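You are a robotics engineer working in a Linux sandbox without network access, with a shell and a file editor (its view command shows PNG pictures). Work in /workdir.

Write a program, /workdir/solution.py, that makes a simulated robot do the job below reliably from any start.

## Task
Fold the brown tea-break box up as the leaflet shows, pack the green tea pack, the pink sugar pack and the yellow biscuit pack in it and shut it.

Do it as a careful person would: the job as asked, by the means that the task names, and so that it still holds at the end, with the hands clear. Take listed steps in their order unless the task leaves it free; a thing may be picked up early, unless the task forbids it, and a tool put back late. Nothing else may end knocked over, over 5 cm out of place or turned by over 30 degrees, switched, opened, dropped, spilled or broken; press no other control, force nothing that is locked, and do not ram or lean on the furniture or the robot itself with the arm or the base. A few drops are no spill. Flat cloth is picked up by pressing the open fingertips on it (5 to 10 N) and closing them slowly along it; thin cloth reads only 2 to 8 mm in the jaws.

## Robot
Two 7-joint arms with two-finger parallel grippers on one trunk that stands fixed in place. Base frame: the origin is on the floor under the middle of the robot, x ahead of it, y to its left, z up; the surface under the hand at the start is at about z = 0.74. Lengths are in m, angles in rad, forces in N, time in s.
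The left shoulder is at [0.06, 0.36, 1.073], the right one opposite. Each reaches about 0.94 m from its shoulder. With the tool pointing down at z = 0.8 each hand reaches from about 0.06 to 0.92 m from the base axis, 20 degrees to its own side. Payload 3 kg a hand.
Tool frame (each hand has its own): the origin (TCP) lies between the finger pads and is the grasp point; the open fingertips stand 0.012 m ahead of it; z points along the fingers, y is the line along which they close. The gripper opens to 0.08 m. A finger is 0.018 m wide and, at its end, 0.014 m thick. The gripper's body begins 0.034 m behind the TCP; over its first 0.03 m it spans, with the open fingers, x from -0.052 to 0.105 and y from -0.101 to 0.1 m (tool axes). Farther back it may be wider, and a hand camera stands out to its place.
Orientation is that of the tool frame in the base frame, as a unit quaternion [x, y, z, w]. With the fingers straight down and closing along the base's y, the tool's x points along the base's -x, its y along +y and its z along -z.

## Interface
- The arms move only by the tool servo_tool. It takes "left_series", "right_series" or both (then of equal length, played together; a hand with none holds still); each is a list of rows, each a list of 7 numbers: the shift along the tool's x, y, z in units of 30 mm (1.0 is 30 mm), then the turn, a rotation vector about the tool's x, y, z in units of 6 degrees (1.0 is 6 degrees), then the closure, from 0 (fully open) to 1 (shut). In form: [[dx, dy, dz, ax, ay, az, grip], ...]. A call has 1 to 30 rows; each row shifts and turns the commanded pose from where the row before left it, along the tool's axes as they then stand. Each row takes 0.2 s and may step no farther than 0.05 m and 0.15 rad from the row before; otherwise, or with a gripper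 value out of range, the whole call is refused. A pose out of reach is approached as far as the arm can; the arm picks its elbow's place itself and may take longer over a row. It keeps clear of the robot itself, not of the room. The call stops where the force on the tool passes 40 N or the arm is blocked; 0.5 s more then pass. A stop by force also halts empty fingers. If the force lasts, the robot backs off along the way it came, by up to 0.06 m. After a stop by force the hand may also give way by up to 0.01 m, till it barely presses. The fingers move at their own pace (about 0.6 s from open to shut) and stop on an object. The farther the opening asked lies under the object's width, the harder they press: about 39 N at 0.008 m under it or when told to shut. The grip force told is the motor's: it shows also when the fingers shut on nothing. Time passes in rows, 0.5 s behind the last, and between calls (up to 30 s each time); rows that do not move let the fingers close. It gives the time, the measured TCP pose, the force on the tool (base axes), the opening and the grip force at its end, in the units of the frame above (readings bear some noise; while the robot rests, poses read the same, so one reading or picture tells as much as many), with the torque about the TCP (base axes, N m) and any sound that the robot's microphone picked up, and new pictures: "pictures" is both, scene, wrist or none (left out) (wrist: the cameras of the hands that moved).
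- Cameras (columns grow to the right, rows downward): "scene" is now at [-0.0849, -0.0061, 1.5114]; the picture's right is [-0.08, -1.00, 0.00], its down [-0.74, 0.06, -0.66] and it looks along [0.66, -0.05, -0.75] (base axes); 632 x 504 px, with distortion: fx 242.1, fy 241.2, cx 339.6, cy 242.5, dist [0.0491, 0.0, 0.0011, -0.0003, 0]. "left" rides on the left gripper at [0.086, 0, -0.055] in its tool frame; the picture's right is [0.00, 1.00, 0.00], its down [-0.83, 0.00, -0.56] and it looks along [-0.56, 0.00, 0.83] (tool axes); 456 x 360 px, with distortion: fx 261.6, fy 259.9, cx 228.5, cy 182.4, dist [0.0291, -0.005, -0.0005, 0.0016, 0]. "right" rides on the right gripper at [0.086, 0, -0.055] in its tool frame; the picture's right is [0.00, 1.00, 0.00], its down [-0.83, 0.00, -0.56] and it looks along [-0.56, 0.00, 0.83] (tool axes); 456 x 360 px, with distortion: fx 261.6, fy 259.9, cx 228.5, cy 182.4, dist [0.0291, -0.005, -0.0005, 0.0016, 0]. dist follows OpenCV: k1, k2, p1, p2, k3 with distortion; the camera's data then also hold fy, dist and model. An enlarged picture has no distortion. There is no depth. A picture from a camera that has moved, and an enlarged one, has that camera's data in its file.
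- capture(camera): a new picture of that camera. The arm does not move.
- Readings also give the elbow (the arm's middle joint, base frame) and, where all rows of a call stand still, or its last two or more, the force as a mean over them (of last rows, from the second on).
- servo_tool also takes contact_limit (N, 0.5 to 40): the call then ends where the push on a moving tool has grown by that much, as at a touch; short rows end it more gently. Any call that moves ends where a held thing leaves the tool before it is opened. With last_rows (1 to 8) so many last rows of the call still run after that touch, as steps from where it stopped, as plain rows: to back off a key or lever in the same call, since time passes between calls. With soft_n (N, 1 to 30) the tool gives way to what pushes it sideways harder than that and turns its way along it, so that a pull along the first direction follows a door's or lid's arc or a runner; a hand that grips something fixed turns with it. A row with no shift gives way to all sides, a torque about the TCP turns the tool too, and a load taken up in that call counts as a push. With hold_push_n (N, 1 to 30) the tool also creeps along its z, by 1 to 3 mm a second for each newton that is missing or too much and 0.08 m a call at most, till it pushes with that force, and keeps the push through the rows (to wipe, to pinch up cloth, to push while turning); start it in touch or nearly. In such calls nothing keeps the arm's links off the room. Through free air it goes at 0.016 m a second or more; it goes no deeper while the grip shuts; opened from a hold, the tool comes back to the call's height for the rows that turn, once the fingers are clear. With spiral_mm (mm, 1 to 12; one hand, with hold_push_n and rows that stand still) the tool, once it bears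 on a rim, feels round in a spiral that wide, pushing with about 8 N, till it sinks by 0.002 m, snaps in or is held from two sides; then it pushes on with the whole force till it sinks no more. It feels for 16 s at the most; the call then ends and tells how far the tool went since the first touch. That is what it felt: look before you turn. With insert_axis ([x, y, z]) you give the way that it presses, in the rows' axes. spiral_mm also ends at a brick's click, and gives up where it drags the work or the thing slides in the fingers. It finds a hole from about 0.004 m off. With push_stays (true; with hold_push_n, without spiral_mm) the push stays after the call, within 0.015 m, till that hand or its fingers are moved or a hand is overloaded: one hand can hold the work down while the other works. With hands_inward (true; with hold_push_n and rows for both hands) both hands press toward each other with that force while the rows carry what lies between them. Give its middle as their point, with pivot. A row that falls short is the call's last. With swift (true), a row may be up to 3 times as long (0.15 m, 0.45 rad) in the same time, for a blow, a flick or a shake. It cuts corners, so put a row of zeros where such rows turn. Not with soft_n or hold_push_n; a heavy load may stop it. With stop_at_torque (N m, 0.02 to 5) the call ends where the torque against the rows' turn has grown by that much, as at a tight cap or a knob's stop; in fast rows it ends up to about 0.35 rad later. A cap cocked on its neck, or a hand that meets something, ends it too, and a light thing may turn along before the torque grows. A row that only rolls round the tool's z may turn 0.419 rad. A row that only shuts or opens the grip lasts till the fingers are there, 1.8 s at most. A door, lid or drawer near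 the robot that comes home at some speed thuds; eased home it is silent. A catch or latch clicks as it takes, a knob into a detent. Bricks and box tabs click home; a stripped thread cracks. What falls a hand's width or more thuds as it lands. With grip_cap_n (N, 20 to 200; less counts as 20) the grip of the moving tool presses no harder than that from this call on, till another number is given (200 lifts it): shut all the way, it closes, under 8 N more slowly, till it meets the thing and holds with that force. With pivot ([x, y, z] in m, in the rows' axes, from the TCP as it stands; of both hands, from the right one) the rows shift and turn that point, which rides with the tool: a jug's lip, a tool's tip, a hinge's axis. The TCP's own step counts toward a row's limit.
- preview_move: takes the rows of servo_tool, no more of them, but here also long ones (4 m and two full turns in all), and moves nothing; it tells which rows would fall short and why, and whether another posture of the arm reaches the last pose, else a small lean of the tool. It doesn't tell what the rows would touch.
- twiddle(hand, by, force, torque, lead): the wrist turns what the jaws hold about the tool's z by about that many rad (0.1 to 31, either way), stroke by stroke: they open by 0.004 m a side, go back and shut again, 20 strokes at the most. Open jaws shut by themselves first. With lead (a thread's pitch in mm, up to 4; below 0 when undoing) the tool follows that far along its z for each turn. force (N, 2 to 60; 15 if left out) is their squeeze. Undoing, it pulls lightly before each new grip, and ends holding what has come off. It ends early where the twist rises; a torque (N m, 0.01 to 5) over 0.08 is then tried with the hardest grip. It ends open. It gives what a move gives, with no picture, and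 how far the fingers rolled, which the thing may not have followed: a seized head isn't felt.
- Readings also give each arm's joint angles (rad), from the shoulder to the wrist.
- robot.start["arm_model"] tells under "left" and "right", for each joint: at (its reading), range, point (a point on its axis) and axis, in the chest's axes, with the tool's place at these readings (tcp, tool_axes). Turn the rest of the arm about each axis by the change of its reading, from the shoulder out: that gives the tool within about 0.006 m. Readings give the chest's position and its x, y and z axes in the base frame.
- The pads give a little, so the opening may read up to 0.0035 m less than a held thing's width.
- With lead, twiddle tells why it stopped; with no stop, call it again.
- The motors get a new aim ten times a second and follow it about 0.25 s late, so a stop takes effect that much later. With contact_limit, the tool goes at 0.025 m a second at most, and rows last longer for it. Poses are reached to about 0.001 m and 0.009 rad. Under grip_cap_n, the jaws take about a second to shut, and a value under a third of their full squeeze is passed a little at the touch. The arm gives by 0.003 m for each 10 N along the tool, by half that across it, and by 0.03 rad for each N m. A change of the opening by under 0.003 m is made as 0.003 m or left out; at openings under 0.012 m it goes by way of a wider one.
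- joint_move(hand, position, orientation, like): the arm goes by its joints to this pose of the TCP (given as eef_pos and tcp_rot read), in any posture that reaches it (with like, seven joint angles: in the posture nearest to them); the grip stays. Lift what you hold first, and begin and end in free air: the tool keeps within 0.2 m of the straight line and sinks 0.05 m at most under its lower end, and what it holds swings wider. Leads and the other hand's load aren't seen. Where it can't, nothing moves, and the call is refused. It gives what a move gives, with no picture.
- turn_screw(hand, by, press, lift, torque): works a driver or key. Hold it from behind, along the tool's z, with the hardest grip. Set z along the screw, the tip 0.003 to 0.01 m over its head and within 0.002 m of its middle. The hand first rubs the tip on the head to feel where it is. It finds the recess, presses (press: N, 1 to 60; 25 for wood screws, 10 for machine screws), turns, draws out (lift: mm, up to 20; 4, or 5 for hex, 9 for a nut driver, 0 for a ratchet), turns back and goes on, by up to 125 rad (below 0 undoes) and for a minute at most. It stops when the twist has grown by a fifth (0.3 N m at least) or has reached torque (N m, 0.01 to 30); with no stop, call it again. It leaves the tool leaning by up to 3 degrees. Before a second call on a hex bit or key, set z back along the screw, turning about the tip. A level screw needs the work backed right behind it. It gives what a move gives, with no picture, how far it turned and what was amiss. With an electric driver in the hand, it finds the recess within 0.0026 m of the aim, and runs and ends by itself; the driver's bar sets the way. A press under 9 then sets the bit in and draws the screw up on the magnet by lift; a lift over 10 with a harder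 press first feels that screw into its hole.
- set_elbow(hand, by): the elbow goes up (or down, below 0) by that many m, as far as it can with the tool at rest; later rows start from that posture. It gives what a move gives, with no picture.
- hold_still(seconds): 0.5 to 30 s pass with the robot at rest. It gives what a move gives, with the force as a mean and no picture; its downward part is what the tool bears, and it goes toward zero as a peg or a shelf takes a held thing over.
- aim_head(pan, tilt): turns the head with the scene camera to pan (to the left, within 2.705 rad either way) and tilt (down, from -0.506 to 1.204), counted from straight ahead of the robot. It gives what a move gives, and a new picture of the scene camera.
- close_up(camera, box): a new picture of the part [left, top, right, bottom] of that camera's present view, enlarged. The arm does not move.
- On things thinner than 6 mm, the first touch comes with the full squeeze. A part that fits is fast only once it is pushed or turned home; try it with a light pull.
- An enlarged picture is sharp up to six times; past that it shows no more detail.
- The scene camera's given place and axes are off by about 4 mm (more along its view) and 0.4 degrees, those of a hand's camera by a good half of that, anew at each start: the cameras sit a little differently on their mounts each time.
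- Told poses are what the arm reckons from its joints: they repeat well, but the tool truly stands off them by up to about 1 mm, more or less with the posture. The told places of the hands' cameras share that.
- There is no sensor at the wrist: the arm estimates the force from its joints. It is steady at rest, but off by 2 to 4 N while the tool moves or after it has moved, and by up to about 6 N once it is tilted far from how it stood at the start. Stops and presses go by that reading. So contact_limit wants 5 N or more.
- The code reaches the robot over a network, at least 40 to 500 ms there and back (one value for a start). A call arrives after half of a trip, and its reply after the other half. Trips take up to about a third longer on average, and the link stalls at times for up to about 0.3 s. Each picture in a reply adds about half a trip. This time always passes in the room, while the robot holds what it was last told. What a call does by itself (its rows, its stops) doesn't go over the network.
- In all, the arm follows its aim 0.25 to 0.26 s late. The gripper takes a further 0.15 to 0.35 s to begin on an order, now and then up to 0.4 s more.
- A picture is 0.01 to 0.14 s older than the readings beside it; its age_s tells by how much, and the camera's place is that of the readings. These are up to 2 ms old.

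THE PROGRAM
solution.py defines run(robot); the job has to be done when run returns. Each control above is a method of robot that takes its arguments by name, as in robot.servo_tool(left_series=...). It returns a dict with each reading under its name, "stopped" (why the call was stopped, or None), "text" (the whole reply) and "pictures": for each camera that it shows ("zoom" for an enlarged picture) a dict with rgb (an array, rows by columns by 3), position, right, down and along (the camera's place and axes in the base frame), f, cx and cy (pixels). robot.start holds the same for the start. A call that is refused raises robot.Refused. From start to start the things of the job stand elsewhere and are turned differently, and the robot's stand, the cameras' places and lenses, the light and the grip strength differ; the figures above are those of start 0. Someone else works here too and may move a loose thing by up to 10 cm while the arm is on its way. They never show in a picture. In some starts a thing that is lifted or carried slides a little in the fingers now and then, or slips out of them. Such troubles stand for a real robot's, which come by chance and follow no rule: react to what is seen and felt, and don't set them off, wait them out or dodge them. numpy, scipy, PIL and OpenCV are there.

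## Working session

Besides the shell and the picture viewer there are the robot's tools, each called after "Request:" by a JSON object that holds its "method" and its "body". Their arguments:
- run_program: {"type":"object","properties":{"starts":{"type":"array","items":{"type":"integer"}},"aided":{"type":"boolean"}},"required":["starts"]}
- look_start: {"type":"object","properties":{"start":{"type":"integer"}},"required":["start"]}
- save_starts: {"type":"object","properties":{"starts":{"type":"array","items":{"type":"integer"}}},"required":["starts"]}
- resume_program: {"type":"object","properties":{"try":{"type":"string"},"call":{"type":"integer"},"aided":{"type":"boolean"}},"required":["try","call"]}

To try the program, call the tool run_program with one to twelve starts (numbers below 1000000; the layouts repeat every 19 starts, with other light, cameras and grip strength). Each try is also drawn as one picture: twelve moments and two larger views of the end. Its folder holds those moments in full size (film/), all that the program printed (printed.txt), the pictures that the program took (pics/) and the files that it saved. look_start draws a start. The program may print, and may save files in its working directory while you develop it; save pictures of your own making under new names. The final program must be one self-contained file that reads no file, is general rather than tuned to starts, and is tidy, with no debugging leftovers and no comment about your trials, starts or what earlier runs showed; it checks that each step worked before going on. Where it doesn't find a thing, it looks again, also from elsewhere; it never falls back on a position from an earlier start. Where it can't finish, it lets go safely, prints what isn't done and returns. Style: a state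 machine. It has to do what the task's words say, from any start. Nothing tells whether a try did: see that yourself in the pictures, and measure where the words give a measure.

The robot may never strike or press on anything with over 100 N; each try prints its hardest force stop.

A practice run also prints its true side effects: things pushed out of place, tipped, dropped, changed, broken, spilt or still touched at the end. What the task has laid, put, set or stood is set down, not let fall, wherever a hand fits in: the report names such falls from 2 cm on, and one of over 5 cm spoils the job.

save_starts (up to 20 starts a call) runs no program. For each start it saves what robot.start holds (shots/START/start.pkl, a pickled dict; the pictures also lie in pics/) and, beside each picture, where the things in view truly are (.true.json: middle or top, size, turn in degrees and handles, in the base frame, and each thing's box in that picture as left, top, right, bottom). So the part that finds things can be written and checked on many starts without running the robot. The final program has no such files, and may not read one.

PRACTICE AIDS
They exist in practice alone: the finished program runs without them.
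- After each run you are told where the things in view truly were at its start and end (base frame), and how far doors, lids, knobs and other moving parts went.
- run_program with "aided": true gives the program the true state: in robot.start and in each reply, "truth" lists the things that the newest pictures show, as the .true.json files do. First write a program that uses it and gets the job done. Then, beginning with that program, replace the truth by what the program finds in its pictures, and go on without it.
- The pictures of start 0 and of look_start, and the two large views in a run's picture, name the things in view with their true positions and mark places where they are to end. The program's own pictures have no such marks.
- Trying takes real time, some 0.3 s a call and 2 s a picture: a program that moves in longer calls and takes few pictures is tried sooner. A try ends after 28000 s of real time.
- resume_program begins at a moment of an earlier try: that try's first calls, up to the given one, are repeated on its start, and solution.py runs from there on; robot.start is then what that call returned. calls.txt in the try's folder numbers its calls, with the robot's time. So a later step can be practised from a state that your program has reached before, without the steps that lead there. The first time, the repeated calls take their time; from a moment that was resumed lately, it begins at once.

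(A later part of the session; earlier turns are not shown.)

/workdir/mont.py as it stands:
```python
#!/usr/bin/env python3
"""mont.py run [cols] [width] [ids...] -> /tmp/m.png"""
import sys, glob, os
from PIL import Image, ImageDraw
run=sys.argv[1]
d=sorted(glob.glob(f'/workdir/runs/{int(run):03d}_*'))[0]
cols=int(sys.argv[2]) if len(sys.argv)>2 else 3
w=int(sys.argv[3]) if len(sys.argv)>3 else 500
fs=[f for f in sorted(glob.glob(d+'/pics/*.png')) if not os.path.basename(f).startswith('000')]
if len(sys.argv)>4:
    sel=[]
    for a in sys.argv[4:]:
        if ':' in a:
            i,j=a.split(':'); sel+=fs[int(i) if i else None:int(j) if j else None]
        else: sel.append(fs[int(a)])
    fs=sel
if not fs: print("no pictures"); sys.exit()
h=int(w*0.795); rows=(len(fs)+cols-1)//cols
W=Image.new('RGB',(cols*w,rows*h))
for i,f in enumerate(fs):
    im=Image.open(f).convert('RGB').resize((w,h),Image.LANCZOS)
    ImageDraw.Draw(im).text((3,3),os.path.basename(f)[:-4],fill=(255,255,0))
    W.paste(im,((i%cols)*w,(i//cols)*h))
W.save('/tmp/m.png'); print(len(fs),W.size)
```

View /tmp/m.png

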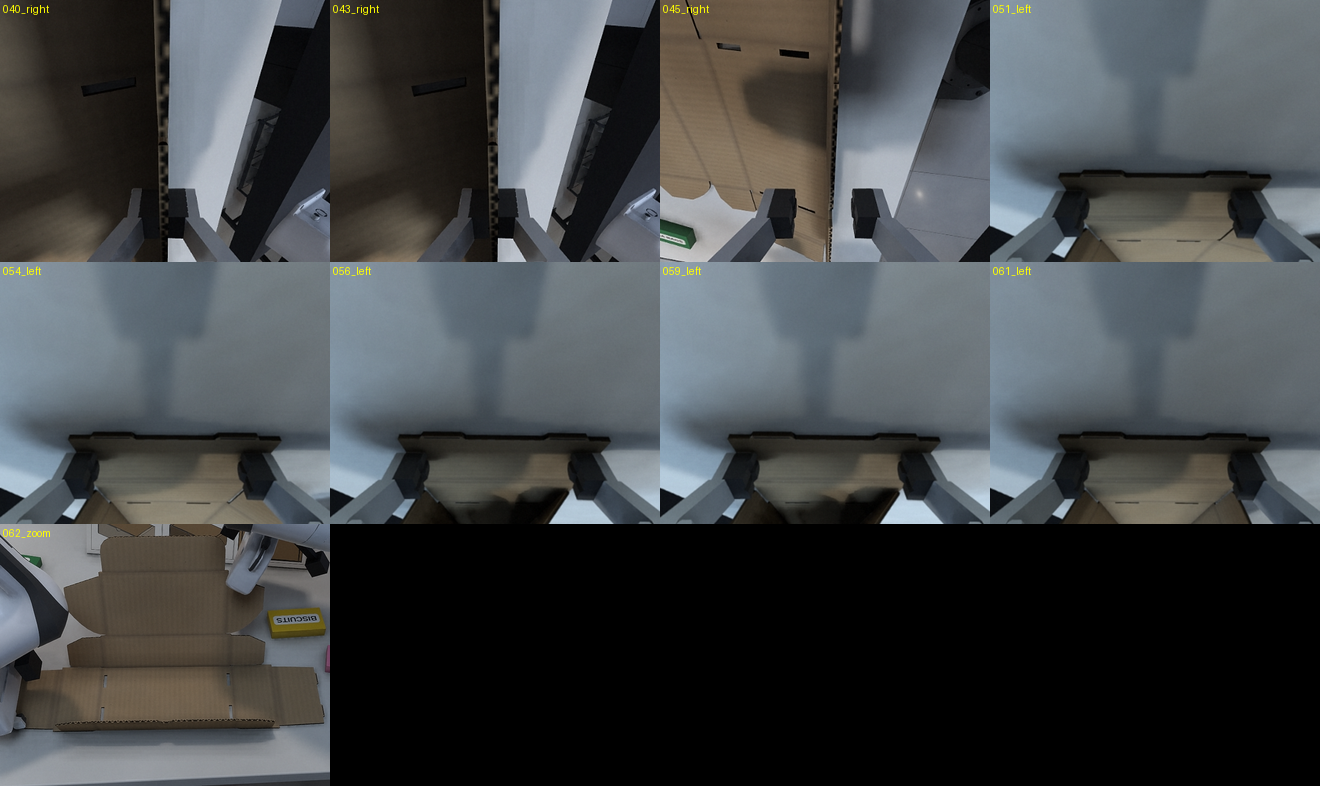

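```bash
cd /workdir; ls; cat lib.py; cat steps.py; cat solution.py; cat last.sh
```

```text
__pycache__
cams.pkl
last.sh
lay.py
lib.py
model.py
mont.py
pics
runs
shots
solution.py
start0
steps.py
t.py
t2.py
tops.py
viz.py
import numpy as np, time, pickle, cv2
from scipy.spatial.transform import Rotation as Rot, Slerp
from PIL import Image
np.set_printoptions(precision=1, suppress=True, linewidth=200)
HANDS=('left','right')
def unit(v):
    v=np.asarray(v,float); return v/np.linalg.norm(v)
def frame(z, x):
    """tool rotation with fingers along z and camera side (tool x) toward x"""
    z=unit(z); x=np.asarray(x,float); x=unit(x-z*(x@z))
    return np.column_stack([x,np.cross(z,x),z])
def rot(axis,deg):
    return Rot.from_rotvec(unit(axis)*np.radians(deg)).as_matrix()
DOWN=frame([0,0,-1],[-1,0,0])
def T(name, r):
    for t in r.get('truth', []):
        if t['name'].endswith(name): return t
class Rob:
    def __init__(s, robot):
        s.robot=robot; s.r=robot.start; s.last=robot.start
        s.grip={h: float(np.clip(1-s.r[h+'_finger_gap']/0.08,0,1)) for h in HANDS}
        for h in HANDS:
            if s.r[h+'_grip_force']>5: s.grip[h]=1.0
        s.n=0; s.cmd={}
        s.sync()
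    def sync(s,*hands):
        for h in hands or HANDS: s.cmd[h]=(s.pos(h),s.rot(h))
    def press(s,h,n,rows=6,**k):
        r=s.call('servo_tool',**{h+'_series':[[0,0,0,0,0,0,s.grip[h]]]*rows},hold_push_n=n,push_stays=True,**k); s.sync(h); return r
    def pos(s,h): return np.array(s.r[h+'_eef_pos'],float)
    def rot(s,h): return Rot.from_quat(s.r[h+'_tcp_rot']).as_matrix()
    def force(s,h): return np.array(s.r[h+'_wrist_force'],float)
    def call(s,name,**k):
        r=getattr(s.robot,name)(**k); s.n+=1; s.last=r
        if 'left_eef_pos' in r: s.r=r
        return r
    def path(s,h,wps,v,w):
        """wps: list of (pos,rot,grip[,n]) -> dense list of poses"""
        (p,R),g=s.cmd[h],s.grip[h]; out=[]
        for wp in wps:
            p1,R1,g1=wp[:3]
            p1=p if p1 is None else np.asarray(p1,float); R1=R if R1 is None else R1; g1=g if g1 is None else g1
            rv=Rot.from_matrix(R.T@R1).as_rotvec()
            n=max(1,int(np.ceil(np.linalg.norm(p1-p)/(v*0.2)-1e-6)),int(np.ceil(np.linalg.norm(rv)/(w*0.2)-1e-6)))
            if len(wp)>3: n=max(n,wp[3])
            for i in range(1,n+1):
                out.append((p+(p1-p)*i/n, R@Rot.from_rotvec(rv*i/n).as_matrix(), g1))
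            p,R,g=p1,R1,g1
        return out
    def play(s,paths,**k):
        n=max(len(p) for p in paths.values())
        paths={h:p+[p[-1]]*(n-len(p)) for h,p in paths.items()}
        pics=k.pop('pictures',None)
        nc=int(np.ceil(n/29)); per=int(np.ceil(n/nc))
        for i in range(0,n,per):
            args={}
            for h,pa in paths.items():
                p,R=s.cmd[h]; rows=[]
                for p1,R1,g in pa[i:i+per]:
                    d=R.T@(p1-p); rv=Rot.from_matrix(R.T@R1).as_rotvec()
                    d*=min(1,0.0495/max(1e-9,np.linalg.norm(d))); rv*=min(1,0.148/max(1e-9,np.linalg.norm(rv)))
                    rows.append([*map(float,d/0.03),*map(float,rv/np.radians(6)),float(g)])
                    p=p+R@d; R=R@Rot.from_rotvec(rv).as_matrix(); s.grip[h]=g
                args[h+'_series']=rows; s.cmd[h]=(p,R)
            if pics and i+per>=n: args['pictures']=pics
            r=s.call('servo_tool',**args,**k)
            for h in paths:
                e=np.linalg.norm(s.pos(h)-s.cmd[h][0]); a=Rot.from_matrix(s.rot(h).T@s.cmd[h][1]).magnitude()
                extra=[(kk,r[kk]) for kk in r if 'short' in kk or 'reach' in kk or 'note' in kk or 'limit' in kk]
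                if (e>0.013 or a>0.1) and not r['stopped']:
                    print(f'  OFF {h} {e*1000:.0f}mm {np.degrees(a):.0f}deg', np.round(r[h+'_joint angles'],2).tolist(), r['text'].split('head pan')[-1][20:], [kk for kk in r if kk not in s.robot.start]); s.sync(h)
                elif extra: print('  ',extra)
            if r['stopped']:
                print('  STOPPED:',r['stopped'][:150]); s.sync(*paths); break
        snd=[ (kk,r[kk]) for kk in r if 'sound' in kk or 'hear' in kk]
        if snd: print('  ',snd)
        return r
    def move(s,left=None,right=None,v=0.2,w=0.65,**k):
        paths={h:s.path(h,wp,v,w) for h,wp in (('left',left),('right',right)) if wp}
        return s.play(paths,**k)
    def go(s,h,*wps,**k):
        return s.move(**{h:list(wps)},**k)
    def zoom_at(s,cam,P,half,pic=None):
        """close-up of camera on world point P covering +-half metres"""
        c=s.cam(cam); d=np.asarray(P)-c['position']; z=d@c['along']
        x,y=d@c['right']/z,d@c['down']/z; k=1+c['dist'][0]*(x*x+y*y)
        u,v=c['cx']+c['f']*x*k,c['cy']+c['fy']*y*k
        H,W=c['rgb'].shape[:2]; hw=min(c['f']*half/z,W/2-1); hh=hw*H/W
        u=np.clip(u,hw,W-hw); v=np.clip(v,hh,H-hh)
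        r=s.call('close_up',camera=cam,box=[int(u-hw),int(v-hh),int(u+hw),int(v+hh)])
        return r
    def cam(s,cam):
        if not hasattr(s,'pics'):
            s.pics={}
            try: s.pics=pickle.load(open('/workdir/cams.pkl','rb'))
            except Exception: pass
        if cam in s.robot.start.get('pictures',{}) and s.robot.start['t']==0 and not getattr(s,'saved',0):
            s.pics=dict(s.robot.start['pictures']); s.saved=1
            try: pickle.dump(s.pics,open('/workdir/cams.pkl','wb'))
            except Exception as e: print('cannot save',e)
        c=dict(s.pics[cam])
        if cam!='scene':
            R=s.rot(cam); c['position']=s.pos(cam)+R@np.array([0.086,0,-0.055])
            c['right']=R@np.array([0,1.,0]); c['down']=R@np.array([-0.8265,0,-0.563]); c['along']=R@np.array([-0.563,0,0.8265])
        return c
def angles(r):
    ts={t['name'][20:]:t for t in r.get('truth',[]) if 'now' in t and 'tea-break' in t['name']}
    a={k:t['now'] for k,t in ts.items()}
    b=T('tea-break box',r)
    if b:
        ey=V(-sd(b['yaw']),cd(b['yaw']),0)
        for wall,sg,kids in (('back wall',1,('left back ear','right back ear')),('front wall',-1,('left front ear','right front ear'))):
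            for k in kids:
                if wall not in a and k in ts:
                    ax=np.array(ts[k]['axis'])*(1 if k[0]=='l' else -1)*sg
                    a[wall]=np.degrees(np.arctan2(ax[2],ax@ey*sg))
    return a
def V(*a): return np.array(a,float)
def sd(a): return np.sin(np.radians(a))
def cd(a): return np.cos(np.radians(a))
TABLE=0.74
class Box:
    """frame of the box: mm, X right, Y toward the lid, Z up from the table"""
    def __init__(s,x,y,yaw):
        s.o=V(x,y,TABLE); s.yaw=yaw; s.R=rot([0,0,1],yaw)
    def p(s,*a):
        return s.o+s.R@(np.array(a,float).reshape(3)/1000)
    def inv(s,P): return s.R.T@(np.asarray(P)-s.o)*1000
    def tool(s,tip,z,x,g=None,off=(0,0,12),n=None):
        """waypoint which puts tool point off (mm) at tip"""
        R=s.R@frame(z,x); w=(s.p(tip)-R@np.array(off)/1000,R,g)
        return w if n is None else w+(n,)
def truebox(r):
    b=T('tea-break box',r)
    if b is None: return None
    return Box(b['centre'][0],b['centre'][1],b['yaw'])
SH={'left':'l','right':'r','front':'F','back':'B','ear':'e','outer':'O','inner':'I','wall':'','top':'T','lid':'L','wing':'w','tuck':'Tuck','flap':''}
def short(n): return ''.join(SH.get(w,w) for w in n.split())
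def report(R,B,tag='',half=0.26,at=(0,60,30),pic=True,cam=None):
    if cam: r=R.call('capture',camera=cam)
    else: r=R.zoom_at('scene',B.p(at),half) if pic else R.last
    b=T('tea-break box',r)
    a=angles(r)
    print(f'[{R.n}] {tag}:',' '.join(f'{short(k)}={a[k]:.0f}' for k in sorted(a,key=short) if abs(a[k])>0.6), '| box',*(fm(B.inv(b['centre'])),round((b['yaw']-B.yaw+180)%360-180),b['tilt']) if b else '',hs(R,B))
def fm(v,k=0): return '('+','.join(f'{x:.{k}f}' for x in v)+')'
def hs(R,B):
    return ' '.join(f"| {h[0]}{fm(B.inv(R.pos(h)+R.rot(h)[:,2]*0.012),1)} F{fm(B.R.T@R.force(h))}"+(f" g{R.r[h+'_finger_gap']*1000:.1f}" if R.r[h+'_finger_gap']>0.0003 else '') for h in HANDS)
def hands(R,B,tag=''):
    print(f'[{R.n}]',tag,hs(R,B))
import builtins
_log=open('log.txt','w') if __import__('os').path.exists('.link') else None
def print(*a,**k):
    if _log: builtins.print(*a,**k,file=_log,flush=True)
    else: builtins.print(*a,**k)
from lib import *
Z=V(0,0,1)
HAND={-1:'left',1:'right'}
class Stop(Exception): pass
def ok(r):
    if r['stopped']: raise Stop(r['stopped'])
    return r
def G(gap): return 1-gap/80
def tipat(B,P,z,x,g,ox=0,oy=None):
    """waypoint with the finger tip's point (ox, lowest y edge or oy) at P"""
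    Rm=frame(z,x)
    if oy is None: oy=0 if abs(Rm[2,1])<0.02 else -np.sign(Rm[2,1])*(14+40*(1-g))
    return B.tool(P,z,x,g,off=(ox,oy,12))
def press(R,h,P,top=3,depth=6.5,high=70):
    ok(R.go(h,P(high),P(top+13))); ok(R.go(h,P(top+3),v=0.04)); ok(R.go(h,P(top-depth),v=0.012))
def loaded(B,wp,F):
    """the waypoint shifted so that the arm's give presses with F (box axes)"""
    Rm=wp[1]; return (wp[0]+Rm@(V(.16,.16,.3)*(Rm.T@B.R@V(*F)))/1000,)+wp[1:]
def pin_flap(R,B,s,h,X=222,lean=30):
    P=lambda z: tipat(B,(s*X,0,z),V(-s*sd(lean),0,-cd(lean)),V(s,0,0),0,ox=9)
    press(R,h,P); return P
def jaw(B,P,z,x,gap,side,depth=0):
    """waypoint that puts the pad of the finger lying toward side at P, depth mm above its end"""
    ys=np.sign(frame(z,x)[:,1]@side)
    return B.tool(P,z,x,G(gap),off=(0,ys*gap/2,12-depth))
def back(a): return V(0,sd(a),-cd(a))
def up(wp,d): return (wp[0]+Z*d/1000,)+wp[1:]
def front_wall(R,B,s,rep):
    """s: side of the lifting hand"""
    h=HAND[s]; o=HAND[-s]
    P=lambda z: tipat(B,(-s*20,97,z),back(-32),V(0,-1,0),0,ox=-9)
    def E(y,z,lean=3,gap=80,depth=0,X=45): return jaw(B,(s*X,y,z),back(lean),V(s,0,0),gap,V(0,-1,0),depth)
    def A(a,b,**k): return E(59-179.5*cd(a)+b,179.5*sd(a),**k)
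    ok(R.move(**{o:[P(70),P(16)],h:[E(-126,70),E(-126,14)]}))
    ok(R.move(**{o:[P(6)],h:[E(-126,4)]},v=0.04)); ok(R.move(**{o:[loaded(B,P(3),(0,-4,-28))],h:[E(-126,-0.5)]},v=0.012)); hands(R,B)
    f0=R.force(h); b=2.0; log=[]
    def A(a,b,**k): return E(59-(179.5-b)*cd(a),(179.5-b)*sd(a),**k)
    for a in (0,0,2,5,9,14,20,26,32):
        ok(R.go(h,A(a,b,lean=3+0.4*a),v=np.interp(a,[0,14],[0.012,0.05])))
        n=(R.force(h)-f0)@B.R@V(0,-cd(a),sd(a)); log.append(f'{a}:{b:.1f}/{n:.1f}'); b+=np.clip((6.5-n)/4,-1,1.5)
    print(*log); rep('32')
    if angles(R.last).get('back wall',0)<20: return
    R.call('hold_still',seconds=4)
    b-=2.5
    ok(R.go(h,A(24,b,lean=16),A(17,b-3,lean=18),A(12,-16,lean=20),A(9,-12,lean=20,depth=20),v=0.08)); rep('rest')
    ok(R.go(h,A(9,b,lean=20,depth=20),v=0.03))
    ok(R.go(h,A(16,b,lean=20,depth=21),A(24,b,lean=20,depth=22),A(32,b,lean=21,depth=24),A(39,b,lean=22,depth=25),v=0.05)); rep('39')
    K=lambda g: A(39,b,lean=22,gap=g,depth=25)
    ok(R.go(h,*[K(g)+(1,) for g in (72,64,56,48,40,32,24,16,8,0)],K(0)+(3,))); rep('closed')
    if R.r[h+'_finger_gap']<0.0005: return
    ok(R.go(o,P(10),v=0.02)); ok(R.go(o,P(70),(B.p(-s*240,40,200),DOWN,0))); rep('unpinned')
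    def D(t,a):
        w=wallgrip(B,s,45,a,50,1); return (w[0]+B.R@V(0,118*(1-cd(t)),118*sd(t))/1000,)+w[1:]
    ok(R.go(h,D(30,72),D(23,80),D(15,88),D(4,90),v=0.08)); rep('down')
    R.go(h,up(D(0,90),-6),contact_limit=6); rep('touch')
def wallgrip(B,s,X,a,r,g,lean=0,hand=None):
    """TCP on the front wall's mid plane at angle a, r from the hinge"""
    Rw=rot([-1,0,0],a-90); Rh=rot([-1,0,0],(a if hand is None else hand)-90)
    return B.tool(V(X,-59,1.5)+Rw@V(0,0,r),Rh@V(-s*sd(lean),0,-cd(lean)),Rh@V(s,0,0),g,off=(0,0,0))
def set_front(R,B,B2,s,X,r,rep):
    h=HAND[s]
    W=lambda Bx,a,g=1,d=0: up(wallgrip(Bx,s,X,a,r,g),d)
    ok(R.go(h,W(B,90,d=0.5),W(B2,90,d=0.5),v=0.08,w=0.4)); rep('dragged',B2)
    ok(R.go(h,W(B2,100),W(B2,110),W(B2,120),v=0.08,w=0.4)); rep('120',B2)
    R.call('hold_still',seconds=7); rep('held',B2)
    ok(R.go(h,W(B2,105),W(B2,90),W(B2,75),W(B2,75,G(30))+(4,),W(B2,80,G(30),70),v=0.1)); rep('released',B2)
def back_wall(R,B,s,a0,rep,top=143):
    h=HAND[s]
    n=unit([s*0.34,0.94,0]); t=V(n[1],-n[0],0)*s
    def E(a,b,dz=0):
        r=np.interp(a,[50,90],[158.5,145]); z=-sd(22)*t-cd(22)*Z
        return B.tool(V(s*120,59+r*cd(a)+1.5*sd(a),1.0+r*sd(a)+dz)-b*n,z,t,1,off=(9,s*14,12))
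    P=lambda z: tipat(B,(-s*222,0,z),V(s*sd(15),0,-cd(15)),V(-s,0,0),0,ox=9)
    o=HAND[-s]
    ok(R.move(**{o:[P(70),P(16)],h:[up(E(a0,-14),110),E(a0,-14,-12)]})); ok(R.go(o,P(6),v=0.04)); ok(R.go(o,loaded(B,P(3),(0,0,-22)),v=0.012))
    ok(R.go(h,E(a0,3,-12),v=0.03)); rep('in')
    ok(R.go(h,*[E(a,3,-12) for a in (a0+8,30,40)],v=0.06)); rep('40')
    ok(R.go(h,*[E(a,3,-12*(a<65)) for a in range(50,top,10)],E(top,3),v=0.12)); rep('top')
    R.call('hold_still',seconds=8); rep('held')
    ok(R.go(h,*[E(a,3) for a in range(top-10,80,-10)],E(70,0),v=0.2)); rep('released')
import sys; sys.path.insert(0,'/workdir')
from steps import *
def run(robot):
    R=Rob(robot); R.cam('scene')
    B=Box(.457,.021,-88); B2=Box(.485,0,-90)
    def rep(tag,Bx=B2): report(R,Bx,tag,cam='right')
    def rep2(tag,Bx=B2): report(R,Bx,tag,cam='left')
    try:
        set_front(R,B,B2,1,45,46.5,rep)
        back_wall(R,B2,1,13,rep2)
    except Stop: pass
    report(R,B2,'end')
#!/bin/bash
# last.sh [cols width ids...]: log of the newest run, and a montage
d=$(ls -d /workdir/runs/* | tail -1); echo $d; cat $d/log.txt; n=$(basename $d | cut -c1-3)
if [ -n "$1" ]; then python3 /workdir/mont.py $((10#$n)) "$@"; fi
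```

```bash
cd /workdir; cat model.py; cat runs/034_start1/calls.txt | tail -30; ls runs/034_start1 runs/034_start1/film; cat runs/034_start1/log.txt | tail -40
```

```text
"""kinematics + rough clearance model (development only)"""
import numpy as np, pickle
from scipy.spatial.transform import Rotation as Rot
from lib import V, rot, frame, unit, sd, cd, Box, DOWN
_st=pickle.load(open('/workdir/shots/0/start.pkl','rb')); AM=_st['arm_model']; CH=np.array([0,0,1.073])
def rodr(a,t):
    K=np.array([[0,-a[2],a[1]],[a[2],0,-a[0]],[-a[1],a[0],0]]); return np.eye(3)+np.sin(t)*K+(1-np.cos(t))*K@K
class Arm:
    def __init__(s,h):
        m=AM[h]; s.h=h; s.ey=None; s.q0=np.array(m['at']); s.lim=np.array(m['range']); s.P=np.array(m['point'])+CH; s.A=np.array([unit(a) for a in m['axis']])
        s.tcp=np.array(m['tcp'])+CH; s.R0=Rot.from_matrix(np.array(m['tool_axes']).T).as_matrix()
    def fk(s,q):
        R=np.eye(3); t=np.zeros(3); P=[];A=[]
        for i in range(7):
            P.append(R@s.P[i]+t); A.append(R@s.A[i])
            Ri=rodr(s.A[i],q[i]-s.q0[i]); t=t+R@(s.P[i]-Ri@s.P[i]); R=R@Ri
        return R@s.tcp+t, R@s.R0, np.array(P), np.array(A)
    def ik(s,p,R,q,it=60,null=0.05):
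        q=q.copy(); mid=s.lim.mean(1); half=(s.lim[:,1]-s.lim[:,0])/2
        for k in range(it):
            p0,R0,P,A=s.fk(q); e=np.r_[p-p0,0.3*Rot.from_matrix(R@R0.T).as_rotvec()]
            J=np.vstack([np.cross(A,p0-P).T,0.3*A.T]); err=np.linalg.norm(e)
            if err<2e-4 and k>3: break
            Ji=J.T@np.linalg.inv(J@J.T+1e-4*np.eye(6))
            u=(q-mid)/half; g=-null*(u**7*4+0.3*(q-s.q0)/half)
            if s.ey is not None:
                Je=np.r_[np.cross(A[:3],P[3]-P[:3])[:,1],0,0,0,0]; g=-null*u**7*2+Je*(s.ey-P[3][1])*14
            dq=Ji@e+(np.eye(7)-Ji@J)@g*(k<it-8); dq*=min(1,0.3/max(1e-9,abs(dq).max()))
            q=np.clip(q+dq,s.lim[:,0]+0.02,s.lim[:,1]-0.02)
        return q,err
    def margin(s,q): return np.minimum(q-s.lim[:,0],s.lim[:,1]-q)
    def spheres(s,q):
        p,R,P,A=s.fk(q); out=[]
        def cap(a,b,r,n): out.extend([(*(a+(b-a)*t),r) for t in np.linspace(0,1,n)])
        z=R[:,2]
        cap(p-z*0.135,p-z*0.235,0.047,4)
        cap(P[5]-A[5]*0.03,P[5]+A[5]*0.03,0.055,3); cap(P[5],p-z*0.207,0.05,3)
        sg=SIDE[s.h]
        cap(P[5]+A[5]*0.06*sg,P[5]+A[5]*0.085*sg,0.045,2)
        cap(P[5]+A[5]*0.085*sg,P[5]+A[5]*0.06*sg-A[4]*FORE[s.h]*0.16,0.035,5)
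        cap(P[5]-A[4]*FORE[s.h]*0.19,P[5]-A[4]*FORE[s.h]*0.36,0.06,4)
        cap(P[3]-A[3]*0.05,P[3]+A[3]*0.05,0.065,3); cap(P[1],P[2],0.065,6)
        return np.array(out)
ARMS={h:Arm(h) for h in ('left','right')}
FORE={h:np.sign(a.A[4]@(a.P[5]-a.P[3])) for h,a in ARMS.items()}
SIDE={h:np.sign(a.A[5][1])*(1 if h=='right' else -1) for h,a in ARMS.items()}
def _box(x0,x1,y0,y1,z0,z1,st=5):
    ax=[np.linspace(a,b,max(2,int(abs(b-a)/st)+1)) for a,b in ((x0,x1),(y0,y1),(z0,z1))]
    G=np.stack(np.meshgrid(*ax,indexing='ij'),-1); m=np.ones(G.shape[:3],bool); m[1:-1,1:-1,1:-1]=False
    return G[m]
def _body():
    b=_box(-1,1,-101,101,-34,-104,6); b=np.vstack([b,_box(-1,1,-101,101,-34,-36,6)*[0.5,1,1]])
    b[:,0]*=np.interp(-b[:,2],[34,104],[17,32])
    c=_box(-12,12,-13,13,-14,14); c=c@rot([0,1,0],-34).T+[93,0,-62]
    st=np.vstack([_box(-5,5,-5,5,-5,5,10)+V(25,0,-85)+(V(85,0,-62)-V(25,0,-85))*t for t in np.linspace(0,1,10)])
    return {'body':b,'cw':_box(-52,-30,-12,12,-36,-85),'cam':np.vstack([c,st])}
BODY=_body()
def hand_parts(gap):
    t=_box(-9,9,0,14,-7,12,3); f=_box(-10.5,10.5,0,1,-7,-34,3)
    f[:,1]=np.where(f[:,1]>0.5,np.interp(-f[:,2],[7,28],[14,26]),np.interp(-f[:,2],[7,28],[8,18]))
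    def two(a): a=a+[0,gap/2,0]; return np.vstack([a,a*[1,-1,1]])
    return dict(BODY,tip=two(t),flare=two(f))
# ---- box panels: name -> (parent, hinge point, axis, polygon)
def _mir(p): return [(-x,y) for x,y in p]
EAR=[(100,61),(150,61),(153,65),(153,103),(130,117),(100,118.5)]
WING=[(92,124),(103,127),(115,135),(130,151),(145.5,171),(145.5,208),(92,227)]
PAN={'base':(None,None,None,[(-103.3,-59),(103.3,-59),(103.3,59),(-103.3,59)]),
 'F':('base',(0,-59),(-1,0),[(-100,-59),(-100,-120.5),(100,-120.5),(100,-59)]),
 'B':('base',(0,59),(1,0),[(-100,59),(100,59),(100,120.5),(-100,120.5)]),
 'L':('B',(0,122),(1,0),[(-92,122),(92,122),(92,236.5),(-92,236.5)]),
 'Tuck':('L',(0,236.5),(1,0),[(-88,236.5),(88,236.5),(88,275),(75,292.6),(-75,292.6),(-88,275)])}
for k,sg in (('r',1),('l',-1)):
    m=(lambda p:p) if sg>0 else _mir
    PAN[k+'O']=('base',(sg*103.3,0),(0,-sg),m([(103.3,-59.5),(166.3,-59.5),(166.3,59.5),(103.3,59.5)]))
    PAN[k+'T']=(k+'O',(sg*166.3,0),(0,-sg),m([(166.3,-55.5),(173.1,-55.5),(173.1,55.5),(166.3,55.5)]))
    PAN[k+'I']=(k+'T',(sg*173.1,0),(0,-sg),m([(173.1,-55.5),(232.5,-52.5),(232.5,52.5),(173.1,55.5)]))
    PAN[k+'Be']=('B',(sg*100,0),(0,-sg),m(EAR)); PAN[k+'Fe']=('F',(sg*100,0),(0,-sg),m([(x,-y) for x,y in EAR]))
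    PAN[k+'Lw']=('L',(sg*92,0),(0,-sg),m(WING))
def panel_frames(ang):
    Fr={}
    for n,(par,pt,ax,poly) in PAN.items():
        if par is None: Ri=rot([-1,0,0],ang.get('tilt',0)); Fr[n]=(Ri,V(0,59,1.5)-Ri@V(0,59,1.5)); continue
        R,t=Fr[par]; Ri=rot([*ax,0],ang.get(n,0)); P=V(*pt,1.5); Fr[n]=(R@Ri,t+R@(P-Ri@P))
    return Fr
def poly_dist(Q,poly):
    poly=np.array(poly,float); a=poly; b=np.roll(poly,-1,0); e=b-a
    d=Q[:,None,:2]-a; t=np.clip((d*e).sum(-1)/(e*e).sum(-1),0,1); dist=np.linalg.norm(d-t[...,None]*e,axis=-1).min(1)
    cr=e[:,0]*d[...,1]-e[:,1]*d[...,0]; inside=(cr>=0).all(1)|(cr<=0).all(1)
    return np.hypot(np.where(inside,0,dist),Q[:,2]-1.5)-1.5
class World:
    def __init__(s,B,q=None):
        s.B=B; s.q=q or {h:a.q0.copy() for h,a in ARMS.items()}; s.gap={'left':0,'right':0}; s.err={}
    def set(s,h,wp,steps=6):
        a=ARMS[h]; p0,R0,_,_=a.fk(s.q[h]); rv=Rot.from_matrix(R0.T@wp[1]).as_rotvec()
        n=max(1,int(np.linalg.norm(rv)/0.25),int(np.linalg.norm(wp[0]-p0)/0.06))
        for i in range(1,n+1):
            s.q[h],s.err[h]=a.ik(p0+(wp[0]-p0)*i/n,R0@Rot.from_rotvec(rv*i/n).as_matrix(),s.q[h],it=25)
        if wp[2] is not None: s.gap[h]=80*(1-wp[2])
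    def cloud(s,h):
        p,R,_,_=ARMS[h].fk(s.q[h]); out={}
        for k,P in hand_parts(s.gap[h]).items(): out[k]=np.c_[((p+P@R.T/1000)-s.B.o)@s.B.R*1000,np.zeros(len(P))]
        S=ARMS[h].spheres(s.q[h]); out['arm']=np.c_[(S[:,:3]-s.B.o)@s.B.R*1000,S[:,3]*1000]
        return out
    def check(s,ang,hands=('left','right'),lim=12):
        from scipy.spatial import cKDTree
        Fr=panel_frames(ang); C={h:s.cloud(h) for h in hands}; res={}
        for h in hands:
            for k,P in C[h].items():
                if k!='tip': res[f'{h[0]}.{k}-table']=(P[:,2]-P[:,3]).min()
                for n,(R,t) in Fr.items(): res[f'{h[0]}.{k}-{n}']=(poly_dist((P[:,:3]-t)@R,PAN[n][3])-P[:,3]).min()
        out={k:v for k,v in res.items() if v<(lim if '.tip' not in k else 3)}
        if len(hands)==2:
            best=(1e9,'')
            for k,P in C['left'].items():
                for j,Q in C['right'].items():
                    if k=='arm' or j=='arm': d=(np.linalg.norm(P[:,None,:3]-Q[None,:,:3],axis=-1)-P[:,None,3]-Q[None,:,3]).min()
                    else: d=cKDTree(P[:,:3]).query(Q[:,:3])[0].min()
                    if k=='arm' and j=='arm': out['AA']=d
                    else: best=min(best,(d,f'LR.{k}-{j}'))
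            if best[0]<30: out[best[1]]=best[0]
        for h in hands:
            m=ARMS[h].margin(s.q[h]); 
            if m.min()<0.25: out[f'{h[0]}.j{m.argmin()+1}']=np.degrees(m.min())
            S=ARMS[h].spheres(s.q[h]); wy=(S[:,1]-S[:,3]).min()+0.58
            if wy<0.08: out['wall']=wy*1000
            if s.err.get(h,0)>1e-3: out[f'{h[0]}.IKERR']=s.err[h]*1000
        return out
    def draw(s,ang,hands=('left','right'),sc=1.0,size=420):
        import cv2
        Fr=panel_frames(ang); ims=[]
        for ex,ey,c in (((1,0,0),(0,1,0),(0,40,0)),((1,0,0),(0,0,1),(0,0,150)),((0,1,0),(0,0,1),(0,40,150))):
            im=np.full((size,size,3),255,np.uint8); M=np.array([ex,np.negative(ey)],float)*sc*size/520
            f=lambda P:((P-c)@M.T+size/2).round().astype(np.int32)
            for h in hands:
                col=(220,60,60) if h=='right' else (60,60,220)
                for k,P in s.cloud(h).items():
                    for (u,v),r in zip(f(P[:,:3]),P[:,3]): cv2.circle(im,(int(u),int(v)),int(r*sc*size/520),col if k!='arm' else tuple(int(160+x/3) for x in col),1 if r else -1)
            for n,(R,t) in Fr.items():
                P=np.c_[np.array(PAN[n][3]),np.full(len(PAN[n][3]),1.5)]@R.T+t; cv2.polylines(im,[f(P)],True,(120,70,0),1,cv2.LINE_AA)
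            ims.append(im)
        return np.hstack(ims)
def show(d): return ' '.join(f'{k}={v:.0f}' for k,v in d.items())
22 31.2 s servo_tool
23 33.7 s servo_tool
24 33.8 s capture
25 36.6 s servo_tool
26 36.6 s capture
27 37.8 s servo_tool
28 37.9 s capture
29 38.0 s close_up
30 39.5 s servo_tool
31 39.6 s capture
32 42.0 s servo_tool
33 42.1 s capture
34 49.7 s hold_still
35 49.8 s capture
36 54.3 s servo_tool
37 54.3 s capture
38 58.0 s servo_tool
39 59.0 s servo_tool
40 60.4 s servo_tool
41 61.5 s servo_tool
42 61.6 s capture
43 63.9 s servo_tool
44 63.9 s capture
45 68.8 s servo_tool
46 68.9 s capture
47 77.5 s hold_still
48 77.6 s capture
49 79.6 s servo_tool
50 79.7 s capture
51 79.8 s close_up
runs/034_start1:
calls.txt
film
film.png
log.txt
pics
printed.txt
solution.py

runs/034_start1/film:
00_0s.png
01_6s.png
02_11s.png
03_20s.png
04_26s.png
05_34s.png
06_40s.png
07_50s.png
08_58s.png
09_64s.png
10_77s.png
11_80s.png
[2] dragged: B=13 F=89 | box (1,1,1) 0 0 | l(-263.1,1.6,188.0) F(0,-2,-0) g79.9 | r(44.7,-59.1,35.8) F(0,-2,7) g2.5
[4] 120: B=13 F=120 | box (1,1,1) 0 0 | l(-263.1,1.6,188.0) F(0,-3,0) g79.9 | r(44.9,-41.2,31.7) F(0,-1,8) g2.5
[6] held: B=13 F=120 | box (1,1,1) 0 0 | l(-263.1,1.6,187.9) F(0,-3,0) g79.9 | r(44.9,-41.1,31.6) F(-2,-0,8) g2.5
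[8] released: B=12 F=67 | box (2,3,14) 0 12 | l(-262.8,1.9,187.9) F(-0,-3,0) g79.9 | r(45.7,-64.3,103.3) F(-1,-1,0) g29.5
[13] in: B=12 F=67 | box (2,-0,2) -1 0 | l(-213.0,1.6,5.1) F(-3,-5,17) g79.9 | r(120.8,229.8,26.2) F(5,5,2)
[15] 40: B=32 F=67 L=8 rLw=6 | box (2,-1,2) -1 0 | l(-213.0,1.6,5.1) F(-3,-5,18) g79.9 | r(121.2,196.9,93.1) F(6,3,3)
[17] top: B=135 F=67 L=9 lBe=-1 rBe=-1 rLw=13 | box (2,-3,2) -2 0 | l(-213.1,1.7,5.1) F(-4,-5,18) g79.9 | r(115.9,-42.8,90.1) F(1,2,2)
[19] held: B=135 F=67 L=9 lBe=-2 rBe=-2 rLw=13 | box (2,-3,2) -2 0 | l(-213.0,1.8,5.1) F(-3,-4,18) g79.9 | r(116.0,-42.9,90.1) F(1,1,2)
[21] released: B=77 F=67 L=2 Tuck=1 lBe=-1 rBe=-1 rLw=7 | box (2,-3,2) -2 0 | l(-213.0,1.9,5.1) F(-3,-4,18) g79.9 | r(118.2,128.8,143.6) F(-1,-1,1)
[22] end: B=77 F=67 L=2 Tuck=1 lBe=-1 rBe=-1 rLw=7 | box (2,-3,2) -2 0 | l(-213.0,1.9,5.1) F(-3,-4,18) g79.9 | r(118.2,128.8,143.6) F(-1,-1,1)
```

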